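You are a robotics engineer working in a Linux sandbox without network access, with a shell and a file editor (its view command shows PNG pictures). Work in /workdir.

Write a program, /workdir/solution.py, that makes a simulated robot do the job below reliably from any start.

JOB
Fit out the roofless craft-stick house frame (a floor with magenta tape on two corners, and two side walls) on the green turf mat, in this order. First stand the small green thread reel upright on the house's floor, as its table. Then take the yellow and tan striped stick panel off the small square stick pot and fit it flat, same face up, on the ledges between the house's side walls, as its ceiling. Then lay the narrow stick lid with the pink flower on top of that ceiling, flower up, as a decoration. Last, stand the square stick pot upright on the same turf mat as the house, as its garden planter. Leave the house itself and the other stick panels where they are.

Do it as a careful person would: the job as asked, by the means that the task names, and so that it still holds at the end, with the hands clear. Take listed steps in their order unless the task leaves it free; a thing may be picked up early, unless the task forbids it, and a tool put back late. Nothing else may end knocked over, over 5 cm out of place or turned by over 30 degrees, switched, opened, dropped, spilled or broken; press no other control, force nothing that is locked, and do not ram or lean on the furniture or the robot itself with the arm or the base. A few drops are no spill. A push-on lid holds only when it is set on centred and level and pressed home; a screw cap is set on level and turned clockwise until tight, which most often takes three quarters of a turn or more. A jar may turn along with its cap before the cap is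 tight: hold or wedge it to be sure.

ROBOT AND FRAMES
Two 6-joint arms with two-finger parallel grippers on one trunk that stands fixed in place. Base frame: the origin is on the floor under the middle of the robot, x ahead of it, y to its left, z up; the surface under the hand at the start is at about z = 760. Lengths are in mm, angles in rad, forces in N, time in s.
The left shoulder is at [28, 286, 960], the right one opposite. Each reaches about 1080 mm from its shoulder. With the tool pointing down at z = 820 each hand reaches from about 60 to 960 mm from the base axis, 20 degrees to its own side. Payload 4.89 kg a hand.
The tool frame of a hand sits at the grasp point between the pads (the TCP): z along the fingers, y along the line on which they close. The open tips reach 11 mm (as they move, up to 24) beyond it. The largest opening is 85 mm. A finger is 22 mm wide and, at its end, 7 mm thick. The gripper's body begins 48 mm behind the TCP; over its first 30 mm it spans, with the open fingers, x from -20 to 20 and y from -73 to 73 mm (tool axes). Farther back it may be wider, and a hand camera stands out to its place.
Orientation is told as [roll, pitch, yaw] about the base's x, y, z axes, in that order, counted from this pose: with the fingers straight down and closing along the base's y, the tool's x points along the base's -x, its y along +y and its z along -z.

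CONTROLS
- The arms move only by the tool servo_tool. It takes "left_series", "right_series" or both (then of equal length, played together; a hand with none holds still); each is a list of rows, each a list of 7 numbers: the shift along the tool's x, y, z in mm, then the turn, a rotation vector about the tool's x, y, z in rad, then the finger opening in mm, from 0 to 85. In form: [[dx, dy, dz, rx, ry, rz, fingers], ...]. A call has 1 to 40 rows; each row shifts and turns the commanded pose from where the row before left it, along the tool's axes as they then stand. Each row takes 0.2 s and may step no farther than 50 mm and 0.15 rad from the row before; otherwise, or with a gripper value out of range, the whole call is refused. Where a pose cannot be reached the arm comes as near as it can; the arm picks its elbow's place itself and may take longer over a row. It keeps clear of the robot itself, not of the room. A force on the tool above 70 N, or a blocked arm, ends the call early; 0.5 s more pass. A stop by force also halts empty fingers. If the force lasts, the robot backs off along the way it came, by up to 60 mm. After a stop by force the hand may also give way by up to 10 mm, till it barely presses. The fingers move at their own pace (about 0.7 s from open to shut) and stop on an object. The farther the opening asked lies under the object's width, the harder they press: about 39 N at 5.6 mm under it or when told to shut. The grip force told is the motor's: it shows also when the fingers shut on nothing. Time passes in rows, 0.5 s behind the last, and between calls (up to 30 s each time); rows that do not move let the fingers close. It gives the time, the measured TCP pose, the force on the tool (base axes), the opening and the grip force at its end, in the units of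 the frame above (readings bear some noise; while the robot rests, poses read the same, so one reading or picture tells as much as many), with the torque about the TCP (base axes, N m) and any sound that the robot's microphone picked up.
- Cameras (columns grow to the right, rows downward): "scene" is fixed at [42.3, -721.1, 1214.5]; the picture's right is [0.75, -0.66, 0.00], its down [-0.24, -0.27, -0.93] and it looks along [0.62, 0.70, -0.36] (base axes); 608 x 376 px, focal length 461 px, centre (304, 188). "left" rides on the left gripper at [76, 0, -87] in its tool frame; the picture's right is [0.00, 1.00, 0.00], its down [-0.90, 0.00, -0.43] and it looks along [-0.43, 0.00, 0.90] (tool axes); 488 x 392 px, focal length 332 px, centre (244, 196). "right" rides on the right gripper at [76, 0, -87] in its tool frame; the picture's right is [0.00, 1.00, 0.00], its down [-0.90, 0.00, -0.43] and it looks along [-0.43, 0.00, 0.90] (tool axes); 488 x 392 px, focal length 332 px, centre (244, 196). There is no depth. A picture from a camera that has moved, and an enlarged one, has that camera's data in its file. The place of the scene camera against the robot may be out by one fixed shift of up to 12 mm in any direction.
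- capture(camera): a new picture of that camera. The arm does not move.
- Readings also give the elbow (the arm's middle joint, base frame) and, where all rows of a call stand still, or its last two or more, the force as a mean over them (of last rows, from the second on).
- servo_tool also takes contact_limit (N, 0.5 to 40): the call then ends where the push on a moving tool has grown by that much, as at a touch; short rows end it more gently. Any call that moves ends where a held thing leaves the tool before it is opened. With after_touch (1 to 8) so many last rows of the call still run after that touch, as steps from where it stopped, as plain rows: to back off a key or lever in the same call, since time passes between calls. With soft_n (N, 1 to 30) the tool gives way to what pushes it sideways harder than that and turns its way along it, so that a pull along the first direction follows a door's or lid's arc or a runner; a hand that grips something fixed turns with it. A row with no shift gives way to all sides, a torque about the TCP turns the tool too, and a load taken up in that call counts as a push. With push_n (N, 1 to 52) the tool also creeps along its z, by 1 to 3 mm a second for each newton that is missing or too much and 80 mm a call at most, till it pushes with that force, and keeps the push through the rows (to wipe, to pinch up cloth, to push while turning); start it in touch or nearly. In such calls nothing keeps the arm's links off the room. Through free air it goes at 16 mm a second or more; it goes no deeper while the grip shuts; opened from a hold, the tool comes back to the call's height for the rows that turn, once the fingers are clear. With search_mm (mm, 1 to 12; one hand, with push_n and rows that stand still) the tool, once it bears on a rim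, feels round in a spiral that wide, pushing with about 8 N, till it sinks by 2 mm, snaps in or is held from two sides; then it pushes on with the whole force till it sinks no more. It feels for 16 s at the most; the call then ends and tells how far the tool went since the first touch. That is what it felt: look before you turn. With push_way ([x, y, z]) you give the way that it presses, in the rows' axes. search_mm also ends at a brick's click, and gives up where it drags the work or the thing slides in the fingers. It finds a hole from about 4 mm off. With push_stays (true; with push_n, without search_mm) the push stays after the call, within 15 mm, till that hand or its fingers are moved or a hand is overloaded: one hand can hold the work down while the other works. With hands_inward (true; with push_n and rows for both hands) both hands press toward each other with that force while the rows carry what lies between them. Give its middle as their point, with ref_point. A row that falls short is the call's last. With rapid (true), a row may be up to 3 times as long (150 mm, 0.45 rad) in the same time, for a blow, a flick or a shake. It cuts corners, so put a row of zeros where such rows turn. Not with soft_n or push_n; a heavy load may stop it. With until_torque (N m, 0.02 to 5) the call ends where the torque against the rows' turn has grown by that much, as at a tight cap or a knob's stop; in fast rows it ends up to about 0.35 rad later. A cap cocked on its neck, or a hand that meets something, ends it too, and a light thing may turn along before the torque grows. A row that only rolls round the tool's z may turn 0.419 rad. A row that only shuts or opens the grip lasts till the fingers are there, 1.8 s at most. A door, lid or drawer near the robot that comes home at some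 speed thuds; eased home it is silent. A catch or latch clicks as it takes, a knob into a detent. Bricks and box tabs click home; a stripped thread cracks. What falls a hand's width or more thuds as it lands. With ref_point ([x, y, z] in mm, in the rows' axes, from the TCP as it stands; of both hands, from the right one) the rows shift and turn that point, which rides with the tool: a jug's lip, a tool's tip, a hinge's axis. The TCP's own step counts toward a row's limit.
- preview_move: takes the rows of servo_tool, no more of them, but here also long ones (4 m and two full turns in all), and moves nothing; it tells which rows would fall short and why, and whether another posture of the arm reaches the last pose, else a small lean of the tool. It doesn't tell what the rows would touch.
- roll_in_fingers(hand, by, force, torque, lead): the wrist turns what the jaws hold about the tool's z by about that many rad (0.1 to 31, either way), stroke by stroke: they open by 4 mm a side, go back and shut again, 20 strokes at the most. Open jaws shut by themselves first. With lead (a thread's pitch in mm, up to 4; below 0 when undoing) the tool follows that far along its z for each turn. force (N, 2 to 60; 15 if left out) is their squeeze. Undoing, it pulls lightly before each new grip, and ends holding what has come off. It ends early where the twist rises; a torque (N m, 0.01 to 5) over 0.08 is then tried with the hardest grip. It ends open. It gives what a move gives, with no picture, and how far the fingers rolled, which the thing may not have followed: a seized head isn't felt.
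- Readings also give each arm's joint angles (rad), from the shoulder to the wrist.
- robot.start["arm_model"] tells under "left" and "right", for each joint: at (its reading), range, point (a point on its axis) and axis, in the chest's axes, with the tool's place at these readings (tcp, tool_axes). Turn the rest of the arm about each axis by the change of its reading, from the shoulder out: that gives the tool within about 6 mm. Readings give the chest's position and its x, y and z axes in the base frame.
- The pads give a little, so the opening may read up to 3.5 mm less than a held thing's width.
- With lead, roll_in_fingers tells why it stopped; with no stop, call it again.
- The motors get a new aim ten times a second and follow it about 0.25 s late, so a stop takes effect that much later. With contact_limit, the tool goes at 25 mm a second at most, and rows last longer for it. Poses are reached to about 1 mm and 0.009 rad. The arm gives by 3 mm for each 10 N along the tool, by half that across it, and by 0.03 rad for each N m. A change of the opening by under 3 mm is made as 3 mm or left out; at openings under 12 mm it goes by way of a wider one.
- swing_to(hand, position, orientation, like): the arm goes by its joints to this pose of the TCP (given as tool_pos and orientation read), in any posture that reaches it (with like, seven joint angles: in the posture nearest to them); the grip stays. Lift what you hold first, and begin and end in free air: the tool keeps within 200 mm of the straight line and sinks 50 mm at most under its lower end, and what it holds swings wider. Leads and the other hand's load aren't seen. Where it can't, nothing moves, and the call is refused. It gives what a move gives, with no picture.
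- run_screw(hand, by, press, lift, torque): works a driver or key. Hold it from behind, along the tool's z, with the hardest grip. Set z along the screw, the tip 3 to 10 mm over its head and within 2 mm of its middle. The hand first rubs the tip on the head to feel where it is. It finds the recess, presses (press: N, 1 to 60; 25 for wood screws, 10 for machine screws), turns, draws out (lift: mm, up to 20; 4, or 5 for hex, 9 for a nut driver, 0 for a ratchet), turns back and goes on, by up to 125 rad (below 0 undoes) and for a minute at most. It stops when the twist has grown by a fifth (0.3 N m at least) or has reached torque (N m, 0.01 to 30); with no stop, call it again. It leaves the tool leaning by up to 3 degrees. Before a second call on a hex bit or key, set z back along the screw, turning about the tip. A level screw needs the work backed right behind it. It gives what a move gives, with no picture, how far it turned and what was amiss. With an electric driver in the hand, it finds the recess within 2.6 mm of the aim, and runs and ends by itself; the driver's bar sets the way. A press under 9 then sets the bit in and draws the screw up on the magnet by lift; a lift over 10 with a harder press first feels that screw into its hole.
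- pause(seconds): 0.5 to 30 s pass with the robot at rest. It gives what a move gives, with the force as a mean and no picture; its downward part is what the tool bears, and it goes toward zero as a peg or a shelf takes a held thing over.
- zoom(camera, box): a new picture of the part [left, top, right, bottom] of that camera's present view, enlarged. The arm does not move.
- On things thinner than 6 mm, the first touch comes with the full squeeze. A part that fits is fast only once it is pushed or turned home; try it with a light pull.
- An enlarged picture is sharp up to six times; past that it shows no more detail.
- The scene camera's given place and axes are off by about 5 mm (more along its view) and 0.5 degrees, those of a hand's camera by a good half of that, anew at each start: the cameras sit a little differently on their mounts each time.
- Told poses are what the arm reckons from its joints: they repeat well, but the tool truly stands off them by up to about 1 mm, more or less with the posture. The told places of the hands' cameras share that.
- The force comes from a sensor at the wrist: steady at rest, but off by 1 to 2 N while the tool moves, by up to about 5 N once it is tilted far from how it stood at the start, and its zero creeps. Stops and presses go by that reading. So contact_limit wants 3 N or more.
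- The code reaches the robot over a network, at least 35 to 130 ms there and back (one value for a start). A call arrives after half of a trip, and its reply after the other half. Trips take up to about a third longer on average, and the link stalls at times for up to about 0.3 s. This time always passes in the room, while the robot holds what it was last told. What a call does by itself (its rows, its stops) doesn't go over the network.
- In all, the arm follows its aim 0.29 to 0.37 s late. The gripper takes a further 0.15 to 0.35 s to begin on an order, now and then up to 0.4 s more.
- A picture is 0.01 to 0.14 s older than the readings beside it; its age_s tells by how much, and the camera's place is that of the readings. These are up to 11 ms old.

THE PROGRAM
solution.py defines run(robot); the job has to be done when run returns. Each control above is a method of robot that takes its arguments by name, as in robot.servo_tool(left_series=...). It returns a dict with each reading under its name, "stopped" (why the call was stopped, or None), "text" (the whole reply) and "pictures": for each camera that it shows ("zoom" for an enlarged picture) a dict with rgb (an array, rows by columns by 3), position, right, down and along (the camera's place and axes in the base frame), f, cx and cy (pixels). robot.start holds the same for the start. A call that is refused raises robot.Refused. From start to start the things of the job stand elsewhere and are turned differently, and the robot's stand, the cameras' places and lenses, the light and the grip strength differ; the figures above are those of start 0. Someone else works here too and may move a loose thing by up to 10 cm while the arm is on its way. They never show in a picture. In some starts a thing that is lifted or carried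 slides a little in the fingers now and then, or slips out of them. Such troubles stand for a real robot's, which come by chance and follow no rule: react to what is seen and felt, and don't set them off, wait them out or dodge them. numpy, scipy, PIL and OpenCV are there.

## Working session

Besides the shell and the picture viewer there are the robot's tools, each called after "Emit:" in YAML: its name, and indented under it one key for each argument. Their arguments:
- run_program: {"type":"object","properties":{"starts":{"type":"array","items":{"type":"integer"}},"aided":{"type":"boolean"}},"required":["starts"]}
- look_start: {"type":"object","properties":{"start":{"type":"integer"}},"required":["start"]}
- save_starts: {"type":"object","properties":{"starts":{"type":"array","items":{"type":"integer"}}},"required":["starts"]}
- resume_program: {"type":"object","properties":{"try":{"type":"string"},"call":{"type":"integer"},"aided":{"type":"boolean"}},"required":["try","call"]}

Start 0 reads:
time_s: 0.0
left_tool_pos: [534.9, 167.4, 1167.4]
left_orientation: [0.0, 0.0, 0.0]
left_force: [0.0, 0.0, 0.0]
left_torque: [0.0, 0.0, 0.0]
left_width: 85.2
left_grasp_force: 0.0
left_joint angles: [0.237, 0.07, 0.0, 1.436, 1.506, 1.571, 0.236]
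left_elbow: [87.0, 405.9, 1383.8]
right_tool_pos: [640.8, -254.0, 1088.0]
right_orientation: [0.0, -0.002, 0.0]
right_force: [0.0, 0.0, 0.0]
right_torque: [0.0, 0.0, 0.0]
right_width: 85.2
right_grasp_force: 0.1
right_joint angles: [0.054, 0.234, 0.0, 1.447, 1.684, 1.571, 0.056]
right_elbow: [158.1, -408.0, 1373.0]
chest position: [0.0, -0.2, 960.0]
chest axes: [[1.0, -0.0002, 0.0], [0.0002, 1.0, 0.0], [0.0, 0.0, 1.0]]
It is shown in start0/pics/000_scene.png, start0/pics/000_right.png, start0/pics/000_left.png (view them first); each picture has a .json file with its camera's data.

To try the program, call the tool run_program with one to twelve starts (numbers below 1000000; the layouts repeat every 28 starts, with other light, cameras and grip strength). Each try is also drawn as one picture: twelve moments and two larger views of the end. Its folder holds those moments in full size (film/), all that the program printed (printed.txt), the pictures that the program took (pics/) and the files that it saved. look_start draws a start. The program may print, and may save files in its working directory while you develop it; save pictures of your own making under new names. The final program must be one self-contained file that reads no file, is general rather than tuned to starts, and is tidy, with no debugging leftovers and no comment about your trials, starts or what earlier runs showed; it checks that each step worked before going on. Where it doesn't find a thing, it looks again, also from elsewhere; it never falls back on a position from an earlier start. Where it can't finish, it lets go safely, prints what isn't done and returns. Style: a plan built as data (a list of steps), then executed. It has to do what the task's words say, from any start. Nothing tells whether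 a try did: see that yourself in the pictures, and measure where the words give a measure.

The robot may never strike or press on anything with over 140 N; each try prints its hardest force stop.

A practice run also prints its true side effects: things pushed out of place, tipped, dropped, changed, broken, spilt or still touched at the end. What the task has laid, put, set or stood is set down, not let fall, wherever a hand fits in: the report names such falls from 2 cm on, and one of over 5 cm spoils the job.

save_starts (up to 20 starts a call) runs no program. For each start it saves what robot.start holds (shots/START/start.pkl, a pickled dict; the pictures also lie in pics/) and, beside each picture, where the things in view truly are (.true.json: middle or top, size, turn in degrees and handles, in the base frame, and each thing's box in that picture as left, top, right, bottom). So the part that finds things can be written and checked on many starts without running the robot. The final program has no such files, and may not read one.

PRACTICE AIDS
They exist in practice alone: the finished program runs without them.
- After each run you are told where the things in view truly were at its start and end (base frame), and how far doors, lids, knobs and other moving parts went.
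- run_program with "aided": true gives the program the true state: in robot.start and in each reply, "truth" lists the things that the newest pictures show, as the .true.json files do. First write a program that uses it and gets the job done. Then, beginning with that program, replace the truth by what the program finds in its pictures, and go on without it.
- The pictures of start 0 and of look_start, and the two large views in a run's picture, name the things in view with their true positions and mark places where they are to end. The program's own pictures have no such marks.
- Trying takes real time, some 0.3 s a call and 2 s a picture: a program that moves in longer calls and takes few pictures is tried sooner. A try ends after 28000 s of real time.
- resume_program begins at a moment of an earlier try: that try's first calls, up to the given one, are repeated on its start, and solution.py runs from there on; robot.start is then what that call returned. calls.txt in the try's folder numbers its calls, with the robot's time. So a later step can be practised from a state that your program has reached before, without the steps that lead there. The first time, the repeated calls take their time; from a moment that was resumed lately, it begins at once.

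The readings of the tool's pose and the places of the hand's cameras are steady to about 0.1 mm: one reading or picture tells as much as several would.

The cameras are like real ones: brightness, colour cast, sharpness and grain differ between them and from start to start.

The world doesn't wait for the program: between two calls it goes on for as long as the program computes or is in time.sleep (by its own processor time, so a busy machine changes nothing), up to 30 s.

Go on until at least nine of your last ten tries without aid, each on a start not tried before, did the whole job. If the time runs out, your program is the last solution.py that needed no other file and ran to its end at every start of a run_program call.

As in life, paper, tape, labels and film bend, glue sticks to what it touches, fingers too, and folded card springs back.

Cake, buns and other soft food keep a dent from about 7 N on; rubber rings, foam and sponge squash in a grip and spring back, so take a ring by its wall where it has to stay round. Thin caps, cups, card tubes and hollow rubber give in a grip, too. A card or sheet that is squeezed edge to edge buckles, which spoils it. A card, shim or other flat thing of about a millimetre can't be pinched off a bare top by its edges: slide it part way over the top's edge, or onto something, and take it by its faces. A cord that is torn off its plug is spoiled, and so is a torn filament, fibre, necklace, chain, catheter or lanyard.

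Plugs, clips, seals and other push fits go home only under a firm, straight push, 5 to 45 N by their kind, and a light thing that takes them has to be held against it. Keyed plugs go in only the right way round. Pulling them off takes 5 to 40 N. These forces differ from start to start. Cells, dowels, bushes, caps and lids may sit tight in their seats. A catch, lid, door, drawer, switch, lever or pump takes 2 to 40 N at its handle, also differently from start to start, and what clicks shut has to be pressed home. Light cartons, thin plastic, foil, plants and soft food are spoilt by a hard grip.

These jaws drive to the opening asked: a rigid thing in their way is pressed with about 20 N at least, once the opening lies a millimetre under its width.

```bash
cd /workdir; ls -laR . | head -50; cat start0/pics/*.json
```

```text
.:
total 16
drwxr-xr-x  4 agent agent 4096 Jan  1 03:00 .
drwxr-xr-x 22 root  root  4096 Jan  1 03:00 ..
drwxr-xr-x  2 agent agent 4096 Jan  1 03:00 pics
drwxr-xr-x  3 agent agent 4096 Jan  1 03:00 start0

./pics:
total 8
drwxr-xr-x 2 agent agent 4096 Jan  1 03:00 .
drwxr-xr-x 4 agent agent 4096 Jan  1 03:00 ..

./start0:
total 12
drwxr-xr-x 3 agent agent 4096 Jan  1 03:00 .
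drwxr-xr-x 4 agent agent 4096 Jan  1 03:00 ..
drwxr-xr-x 2 agent agent 4096 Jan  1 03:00 pics

./start0/pics:
total 920
drwxr-xr-x 2 agent agent   4096 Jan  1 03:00 .
drwxr-xr-x 3 agent agent   4096 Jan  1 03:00 ..
-rw-r--r-- 1 agent agent    193 Jan  1  1970 000_left.json
-rw-r--r-- 1 agent agent 251328 Jan  1  1970 000_left.png
-rw-r--r-- 1 agent agent    192 Jan  1  1970 000_right.json
-rw-r--r-- 1 agent agent 326891 Jan  1  1970 000_right.png
-rw-r--r-- 1 agent agent    193 Jan  1  1970 000_scene.json
-rw-r--r-- 1 agent agent 339336 Jan  1  1970 000_scene.png
{"position": [457.9, 166.6, 1254.5], "right": [0.0018, 1.0, 0.0012], "down": [0.9021, -0.0021, 0.4316], "along": [0.4316, 0.0003, -0.9021], "f": 331.9, "cx": 244.0, "cy": 196.0, "age_s": 0.022}{"position": [564.6, -254.3, 1173.6], "right": [0.0019, 1.0, 0.0016], "down": [0.9014, -0.0025, 0.433], "along": [0.433, 0.0006, -0.9014], "f": 331.9, "cx": 244.0, "cy": 196.0, "age_s": 0.038}{"position": [42.3, -721.1, 1214.5], "right": [0.7476, -0.6642, 0.0], "down": [-0.239, -0.269, -0.933], "along": [0.6197, 0.6975, -0.3599], "f": 460.7, "cx": 304.0, "cy": 188.0, "age_s": 0.045}
```

View /workdir/start0/pics/000_scene.png

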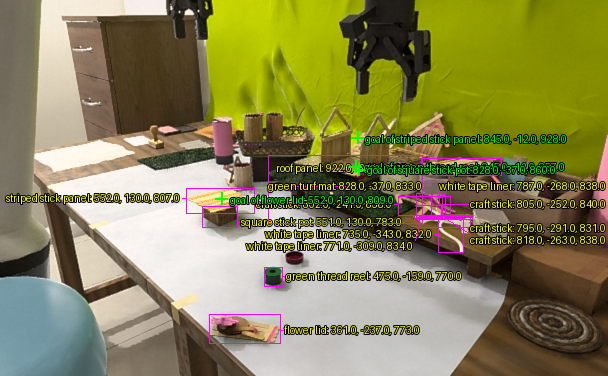

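View /workdir/start0/pics/000_right.png

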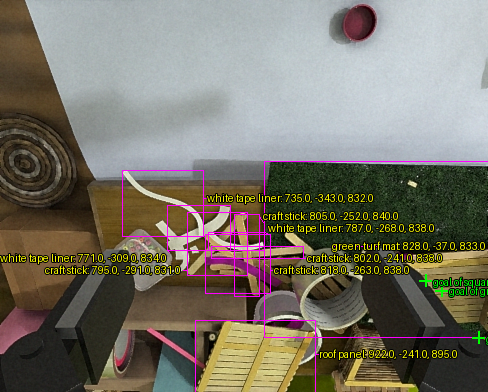

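View /workdir/start0/pics/000_left.png

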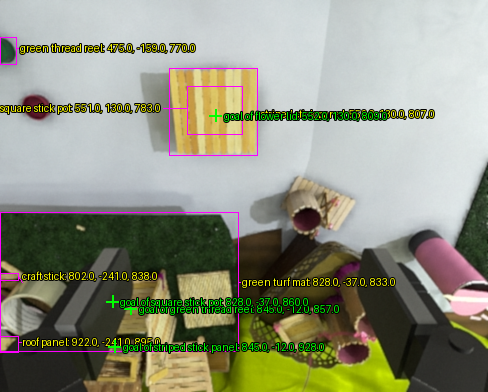

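Emit:
save_starts:
  starts: [0,1,2,3,4,5,6,7,8,9,10,11,12,13,14,15,16,17,18,19]

```text
shots/0: start.pkl, pics/000_scene.true.json, pics/000_right.true.json, pics/000_left.true.json
shots/1: start.pkl, pics/000_scene.true.json, pics/000_right.true.json, pics/000_left.true.json
shots/2: start.pkl, pics/000_scene.true.json, pics/000_right.true.json, pics/000_left.true.json
shots/3: start.pkl, pics/000_scene.true.json, pics/000_right.true.json, pics/000_left.true.json
shots/4: start.pkl, pics/000_scene.true.json, pics/000_right.true.json, pics/000_left.true.json
shots/5: start.pkl, pics/000_scene.true.json, pics/000_right.true.json, pics/000_left.true.json
shots/6: start.pkl, pics/000_scene.true.json, pics/000_right.true.json, pics/000_left.true.json
shots/7: start.pkl, pics/000_scene.true.json, pics/000_right.true.json, pics/000_left.true.json
shots/8: start.pkl, pics/000_scene.true.json, pics/000_right.true.json, pics/000_left.true.json
shots/9: start.pkl, pics/000_scene.true.json, pics/000_right.true.json, pics/000_left.true.json
shots/10: start.pkl, pics/000_scene.true.json, pics/000_right.true.json, pics/000_left.true.json
shots/11: start.pkl, pics/000_scene.true.json, pics/000_right.true.json, pics/000_left.true.json
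shots/12: start.pkl, pics/000_scene.true.json, pics/000_right.true.json, pics/000_left.true.json
shots/13: start.pkl, pics/000_scene.true.json, pics/000_right.true.json, pics/000_left.true.json
shots/14: start.pkl, pics/000_scene.true.json, pics/000_right.true.json, pics/000_left.true.json
shots/15: start.pkl, pics/000_scene.true.json, pics/000_right.true.json, pics/000_left.true.json
shots/16: start.pkl, pics/000_scene.true.json, pics/000_right.true.json, pics/000_left.true.json
shots/17: start.pkl, pics/000_scene.true.json, pics/000_right.true.json, pics/000_left.true.json
shots/18: start.pkl, pics/000_scene.true.json, pics/000_right.true.json, pics/000_left.true.json
shots/19: start.pkl, pics/000_scene.true.json, pics/000_right.true.json, pics/000_left.true.json
```

```bash
cd /workdir; ls shots shots/0 shots/0/*; nproc; free -g; python3 -c "import cv2,scipy,numpy,sys;print(cv2.__version__,scipy.__version__,numpy.__version__,sys.version)"; pip list 2>/dev/null
```

```text
shots/0/start.pkl

shots:
0
1
10
11
12
13
14
15
16
17
18
19
2
3
4
5
6
7
8
9

shots/0:
pics
start.pkl

shots/0/pics:
000_left.json
000_left.png
000_left.true.json
000_right.json
000_right.png
000_right.true.json
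000_scene.json
000_scene.png
000_scene.true.json
2
               total        used        free      shared  buff/cache   available
Mem:               3           0           3           0           0           3
Swap:              0           0           0
4.12.0 1.16.1 2.3.5 3.13.15 (main, Aug  5 2026, 12:25:43) [GCC 15.3.0]
```

```bash
cd /workdir; cat shots/0/pics/*.true.json | head -c 9000; python3 -c "
import pickle
d=pickle.load(open('shots/0/start.pkl','rb'))
for k,v in d.items():
    if k!='pictures': print(k,v)
"
```

```text
{"time_s": 0.0, "things": [{"name": "green thread reel", "centre": [475.0, -159.0, 770.0], "size": [32.0, 32.0, 20.0], "yaw": 108.0, "tilt": 0, "foot_top_z": [760.0, 780.0], "box": [0, 37, 16, 64]}, {"name": "house frame floor", "top": [845.0, -12.0, 857.0], "size": [100.0, 104.0], "yaw": -86.0}, {"name": "striped stick panel", "centre": [552.0, 130.0, 807.0], "size": [110.0, 114.0, 4.0], "yaw": -90.0, "tilt": 2, "foot_top_z": [803.0, 811.0], "box": [169, 68, 257, 155]}, {"name": "house frame ledges", "top": [845.0, -12.0, 928.0], "size": [113.0, 120.0], "yaw": -86.0}, {"name": "flower lid", "centre": [361.0, -237.0, 773.0], "size": [104.0, 54.0, 26.0], "yaw": 131.0, "tilt": 0, "foot_top_z": [760.0, 786.0]}, {"name": "top of the striped panel", "top": [552.0, 130.0, 809.0], "size": [100.0, 100.0], "yaw": -90.0}, {"name": "square stick pot", "centre": [551.0, 130.0, 783.0], "size": [79.0, 58.0, 46.0], "yaw": -90.0, "tilt": 0, "foot_top_z": [760.0, 806.0], "box": [187, 86, 242, 134]}, {"name": "green turf mat", "centre": [828.0, -37.0, 833.0], "size": [387.0, 283.0, 7.0], "yaw": -90.0, "tilt": 0, "foot_top_z": [830.0, 837.0], "box": [0, 212, 238, 351]}, {"name": "roof panel", "centre": [922.0, -241.0, 895.0], "size": [121.0, 121.0, 4.0], "yaw":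 -109.0, "tilt": 10, "foot_top_z": [881.0, 910.0], "box": [0, 336, 18, 352]}, {"name": "white tape liner", "centre": [735.0, -343.0, 832.0], "corners": [[777.0, -305.0, 837.0], [761.0, -305.0, 834.0], [697.0, -387.0, 828.0], [699.0, -392.0, 829.0]], "top_z": 838.0, "own_corners": [[741.0, -319.0, 831.0], [699.0, -392.0, 829.0], [718.0, -377.0, 831.0], [777.0, -305.0, 837.0]], "lies_open": 1.0}, {"name": "white tape liner", "centre": [787.0, -268.0, 838.0], "corners": [[793.0, -232.0, 838.0], [787.0, -234.0, 837.0], [770.0, -296.0, 836.0], [774.0, -301.0, 836.0]], "top_z": 842.0, "own_corners": [[787.0, -234.0, 837.0], [770.0, -296.0, 836.0], [792.0, -279.0, 838.0], [793.0, -232.0, 838.0]], "lies_open": 1.0}, {"name": "white tape liner", "centre": [771.0, -309.0, 834.0], "corners": [[801.0, -346.0, 833.0], [741.0, -272.0, 834.0], [741.0, -272.0, 834.0], [791.0, -351.0, 830.0]], "top_z": 839.0, "own_corners": [[741.0, -272.0, 834.0], [791.0, -351.0, 830.0], [801.0, -346.0, 833.0], [764.0, -284.0, 839.0]], "lies_open": 1.0}, {"name": "craft stick", "centre": [805.0, -252.0, 840.0], "size": [113.0, 10.0, 2.0], "yaw": -168.0, "tilt": 13, "foot_top_z": [832.0, 848.0]}, {"name": "craft stick", "centre": [802.0, -241.0, 838.0], "size": [113.0, 10.0, 2.0], "yaw": -81.0, "tilt": 5, "foot_top_z": [832.0, 844.0], "box": [0, 273, 18, 280]}, {"name": "craft stick", "centre": [795.0, -291.0, 831.0], "size": [113.0, 10.0, 2.0], "yaw": -40.0, "tilt": 0, "foot_top_z": [830.0, 832.0]}, {"name": "craft stick", "centre": [818.0, -263.0, 838.0], "size": [113.0, 10.0, 2.0], "yaw": -137.0, "tilt": 5, "foot_top_z": [833.0, 843.0]}]}{"time_s": 0.0, "things": [{"name": "green thread reel", "centre": [475.0, -159.0, 770.0], "size": [32.0, 32.0, 20.0], "yaw": 108.0, "tilt": 0, "foot_top_z": [760.0,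 780.0]}, {"name": "house frame floor", "top": [845.0, -12.0, 857.0], "size": [100.0, 104.0], "yaw": -86.0}, {"name": "striped stick panel", "centre": [552.0, 130.0, 807.0], "size": [110.0, 114.0, 4.0], "yaw": -90.0, "tilt": 2, "foot_top_z": [803.0, 811.0]}, {"name": "house frame ledges", "top": [845.0, -12.0, 928.0], "size": [113.0, 120.0], "yaw": -86.0}, {"name": "flower lid", "centre": [361.0, -237.0, 773.0], "size": [104.0, 54.0, 26.0], "yaw": 131.0, "tilt": 0, "foot_top_z": [760.0, 786.0]}, {"name": "top of the striped panel", "top": [552.0, 130.0, 809.0], "size": [100.0, 100.0], "yaw": -90.0}, {"name": "square stick pot", "centre": [551.0, 130.0, 783.0], "size": [79.0, 58.0, 46.0], "yaw": -90.0, "tilt": 0, "foot_top_z": [760.0, 806.0]}, {"name": "green turf mat", "centre": [828.0, -37.0, 833.0], "size": [387.0, 283.0, 7.0], "yaw": -90.0, "tilt": 0, "foot_top_z": [830.0, 837.0], "box": [264, 161, 488, 337]}, {"name": "roof panel", "centre": [922.0, -241.0, 895.0], "size": [121.0, 121.0, 4.0], "yaw": -109.0, "tilt": 10, "foot_top_z": [881.0, 910.0], "box": [195, 320, 315, 392]}, {"name": "white tape liner", "centre": [735.0, -343.0, 832.0], "corners": [[777.0, -305.0, 837.0], [761.0, -305.0, 834.0], [697.0, -387.0, 828.0], [699.0, -392.0, 829.0]], "top_z": 838.0, "own_corners": [[741.0, -319.0, 831.0], [699.0, -392.0, 829.0], [718.0, -377.0, 831.0], [777.0, -305.0, 837.0]], "lies_open": 1.0, "box": [122, 170, 203, 236]}, {"name": "white tape liner", "centre": [787.0, -268.0, 838.0], "corners": [[793.0, -232.0, 838.0], [787.0, -234.0, 837.0], [770.0, -296.0, 836.0], [774.0, -301.0, 836.0]], "top_z": 842.0, "own_corners": [[787.0, -234.0, 837.0], [770.0, -296.0, 836.0], [792.0, -279.0, 838.0], [793.0, -232.0, 838.0]], "lies_open": 1.0, "box": [208, 232, 264, 250]}, {"name":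 "white tape liner", "centre": [771.0, -309.0, 834.0], "corners": [[801.0, -346.0, 833.0], [741.0, -272.0, 834.0], [741.0, -272.0, 834.0], [791.0, -351.0, 830.0]], "top_z": 839.0, "own_corners": [[741.0, -272.0, 834.0], [791.0, -351.0, 830.0], [801.0, -346.0, 833.0], [764.0, -284.0, 839.0]], "lies_open": 1.0, "box": [167, 205, 230, 250]}, {"name": "craft stick", "centre": [805.0, -252.0, 840.0], "size": [113.0, 10.0, 2.0], "yaw": -168.0, "tilt": 13, "foot_top_z": [832.0, 848.0], "box": [234, 214, 259, 296]}, {"name": "craft stick", "centre": [802.0, -241.0, 838.0], "size": [113.0, 10.0, 2.0], "yaw": -81.0, "tilt": 5, "foot_top_z": [832.0, 844.0], "box": [211, 246, 303, 258]}, {"name": "craft stick", "centre": [795.0, -291.0, 831.0], "size": [113.0, 10.0, 2.0], "yaw": -40.0, "tilt": 0, "foot_top_z": [830.0, 832.0], "box": [187, 212, 247, 275]}, {"name": "craft stick", "centre": [818.0, -263.0, 838.0], "size": [113.0, 10.0, 2.0], "yaw": -137.0, "tilt": 5, "foot_top_z": [833.0, 843.0], "box": [205, 234, 270, 293]}]}{"time_s": 0.0, "things": [{"name": "green thread reel", "centre": [475.0, -159.0, 770.0], "size": [32.0, 32.0, 20.0], "yaw": 108.0, "tilt": 0, "foot_top_z": [760.0, 780.0], "box": [264, 267, 282, 286]}, {"name": "house frame floor", "top": [845.0, -12.0, 857.0], "size": [100.0, 104.0], "yaw": -86.0}, {"name": "striped stick panel", "centre": [552.0, 130.0, 807.0], "size": [110.0, 114.0, 4.0], "yaw": -90.0, "tilt": 2, "foot_top_z": [803.0, 811.0], "box": [186, 188, 254, 213]}, {"name": "house frame ledges", "top": [845.0, -12.0, 928.0], "size": [113.0, 120.0], "yaw": -86.0}, {"name": "flower lid", "centre": [361.0, -237.0, 773.0], "size": [104.0, 54.0, 26.0], "yaw": 131.0, "tilt": 0, "foot_top_z": [760.0, 786.0], "box": [209, 314, 280, 343]}, {"name": "top of the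 striped panel", "top": [552.0, 130.0, 809.0], "size": [100.0, 100.0], "yaw": -90.0}, {"name": "square stick pot", "centre": [551.0, 130.0, 783.0], "size": [79.0, 58.0, 46.0], "yaw": -90.0, "tilt": 0, "foot_top_z": [760.0, 806.0], "box": [202, 206, 237, 227]}, {"name": "green turf mat", "centre": [828.0, -37.0, 833.0], "size": [387.0, 283.0, 7.0], "yaw": -90.0, "tilt": 0, "foot_top_z": [830.0, 837.0], "box": [268, 155, 422, 223]}, {"name": "roof panel", "centre": [922.0, -241.0, 895.0], "size": [121.0, 121.0, 4.0], "yaw": -109.0, "tilt": 10, "foot_top_z": [881.0, 910.0], "box": [421, 158, 501, 175]}, {"name": "white tape liner", "centre": [735.0, -343.0, 832.0], "corners": [[777.0, -305.0, 837.0], [761.0, -305.0, 834.0], [697.0, -387.0, 828.0], [699.0, -392.0, 829.0]], "top_z": 838.0, "own_corners": [[741.0, -319.0, 831.0], [699.0, -392.0, 829.0], [718.0, -377.0, 831.0], [777.0, -305.0, 837.0]], "lies_open": 1.0, "box": [438, 218, 463, 252]}, {"name": "white tape liner", "centre": [787.0, -268.0, 838.0], "corners": [[793.0, -232.0, 838.0], [787.0, -234.0, 837.0], [770.0, -296.0, 836.0], [774.0, -301.0, 836.0]], "top_z": 842.0, "own_corners": [[787.0, -234.0, 837.0], [770.0, -296.0, 836.0], [792.0, -279.0, 838.0], [793.0, -232.0, 838.0]], "lies_open": 1.0, "box": [416, 205, 441, 217]}, {"name": "white tape liner", "centre": [771.0, -309.0, 834.0], "corners": [[801.0, -346.0, 833.0], [741.0, -272.0, 834.0], [741.0, -272.0, 834.0], [791.0, -351.0, 830.0]], "top_z": 839.0, "own_corners": [[741.0, -272.0, 834.0], [791.0, -351.0, 830.0], [801.0, -346.0, 833.0], [764.0, -284.0, 839.0]], "lies_open": 1.0, "box": [419, 216, 470, 227]}, {"name": "craft stick", "centre": [805.0, -252.0, 840.0], "size": [113.0, 10.0, 2.0], "yaw": -168.0, "tilt": 13, "foot_top_z": [832.0, 848.0], "box":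 [416, 193, 442, 218]}, {"name": "craft stick", "centre": [802.0, -241.0, 838.0], "size": [113.0, 10.0, 2.0], "yaw": -81.0, "tilt": 5, "foot_top_z": [832.0, 844.0], "box": [398, 196, 450, 215]}, {"name": "craft stick", "centre": [795.0, -291.0, 831.0], "size": [113.0, 10.0, 2.0], "yaw": -40.0, "tilt": 0, "foot_top_z": [830.0, 832.0], "box": [414, 215, 472, 219]}, {"name": "craft stick", "centre": [818.0, -263.0, 838.0], "size": [113.0, 10.0, 2.0], "yaw": -137.0, "tilt": 5, "foot_top_z": [833.0, 843.0], "box": [431, 193, 4stopped None
text time_s: 0.0
left_tool_pos: [534.9, 167.4, 1167.4]
left_orientation: [0.0, 0.0, 0.0]
left_force: [0.0, 0.0, 0.0]
left_torque: [0.0, 0.0, 0.0]
left_width: 85.2
left_grasp_force: 0.0
left_joint angles: [0.237, 0.07, 0.0, 1.436, 1.506, 1.571, 0.236]
left_elbow: [87.0, 405.9, 1383.8]
right_tool_pos: [640.8, -254.0, 1088.0]
right_orientation: [0.0, -0.002, 0.0]
right_force: [0.0, 0.0, 0.0]
right_torque: [0.0, 0.0, 0.0]
right_width: 85.2
right_grasp_force: 0.1
right_joint angles: [0.054, 0.234, 0.0, 1.447, 1.684, 1.571, 0.056]
right_elbow: [158.1, -408.0, 1373.0]
chest position: [0.0, -0.2, 960.0]
chest axes: [[1.0, -0.0002, 0.0], [0.0002, 1.0, 0.0], [0.0, 0.0, 1.0]]
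time_s 0.0
left_tool_pos [534.9, 167.4, 1167.4]
left_orientation [0.0, 0.0, 0.0]
left_force [0.0, 0.0, 0.0]
left_torque [0.0, 0.0, 0.0]
left_width 85.2
left_grasp_force 0.0
left_joint angles [0.237, 0.07, 0.0, 1.436, 1.506, 1.571, 0.236]
left_elbow [87.0, 405.9, 1383.8]
right_tool_pos [640.8, -254.0, 1088.0]
right_orientation [0.0, -0.002, 0.0]
right_force [0.0, 0.0, 0.0]
right_torque [0.0, 0.0, 0.0]
right_width 85.2
right_grasp_force 0.1
right_joint angles [0.054, 0.234, 0.0, 1.447, 1.684, 1.571, 0.056]
right_elbow [158.1, -408.0, 1373.0]
chest position [0.0, -0.2, 960.0]
chest axes [[1.0, -0.0002, 0.0], [0.0002, 1.0, 0.0], [0.0, 0.0, 1.0]]
arm_model {'left': {'at': [0.23684, 0.06964, 0.0, 1.43658, 1.50692, 1.57097, 0.23632], 'range': [[-2.96706, 2.96706], [-1.65806, 1.95477], [0.0, 0.0], [0.03491, 2.86234], [-1.15192, 4.76475], [-2.96706, 2.96706], [-3.05433, 3.05433]], 'point': [[60.0, 420.0, 0.0], [27.6, 285.9, 0.0], [27.6, 285.9, 0.0], [87.1, 406.3, 424.0], [467.4, 314.5, 449.3], [437.6, 191.0, 449.3], [534.8, 167.6, 349.4]], 'axis': [[0.0, 0.0, -1.0], [0.2346, 0.9721, 0.0], [0.0, 0.0, 0.0], [0.2346, 0.9721, 0.0], [-0.2346, -0.9721, 0.0], [0.9721, -0.2346, 0.0007], [-0.0007, 0.0, 1.0]], 'slides': [False, False, False, False, False, False, False], 'tcp': [535.0, 167.6, 207.3], 'tool_axes': [[-1.0, 0.0005, -0.0007], [0.0005, 1.0, 0.0], [0.0007, 0.0, -1.0]]}, 'right': {'at': [0.05463, 0.23475, 0.0, 1.4474, 1.68442, 1.57097, 0.05515], 'range': [[-2.96706, 2.96706], [-1.65806, 1.95477], [0.0, 0.0], [0.03491, 2.86234], [-1.15192, 4.76475], [-2.96706, 2.96706], [-3.05433, 3.05433]], 'point': [[60.0, -420.0, 0.0], [52.5, -282.2, 0.0], [52.5, -282.2, 0.0], [158.3, -407.6, 413.3], [547.3, -386.4, 369.8], [540.4, -259.6, 369.8], [640.4, -254.1, 270.0]], 'axis': [[0.0, 0.0, 1.0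], [-0.0545, 0.9985, 0.0], [0.0, 0.0, 0.0], [-0.0545, 0.9985, 0.0], [0.0545, -0.9985, 0.0], [-0.9985, -0.0545, -0.0022], [0.0022, 0.0, -1.0]], 'slides': [False, False, False, False, False, False, False], 'tcp': [640.7, -254.1, 127.9], 'tool_axes': [[-1.0, 0.0005, -0.0022], [0.0005, 1.0, 0.0], [0.0022, 0.0, -1.0]]}}
```

Emit:
save_starts:
  starts: [20,21,22,23,24,25,26,27]

```text
shots/20: start.pkl, pics/000_scene.true.json, pics/000_right.true.json, pics/000_left.true.json
shots/21: start.pkl, pics/000_scene.true.json, pics/000_right.true.json, pics/000_left.true.json
shots/22: start.pkl, pics/000_scene.true.json, pics/000_right.true.json, pics/000_left.true.json
shots/23: start.pkl, pics/000_scene.true.json, pics/000_right.true.json, pics/000_left.true.json
shots/24: start.pkl, pics/000_scene.true.json, pics/000_right.true.json, pics/000_left.true.json
shots/25: start.pkl, pics/000_scene.true.json, pics/000_right.true.json, pics/000_left.true.json
shots/26: start.pkl, pics/000_scene.true.json, pics/000_right.true.json, pics/000_left.true.json
shots/27: start.pkl, pics/000_scene.true.json, pics/000_right.true.json, pics/000_left.true.json
```

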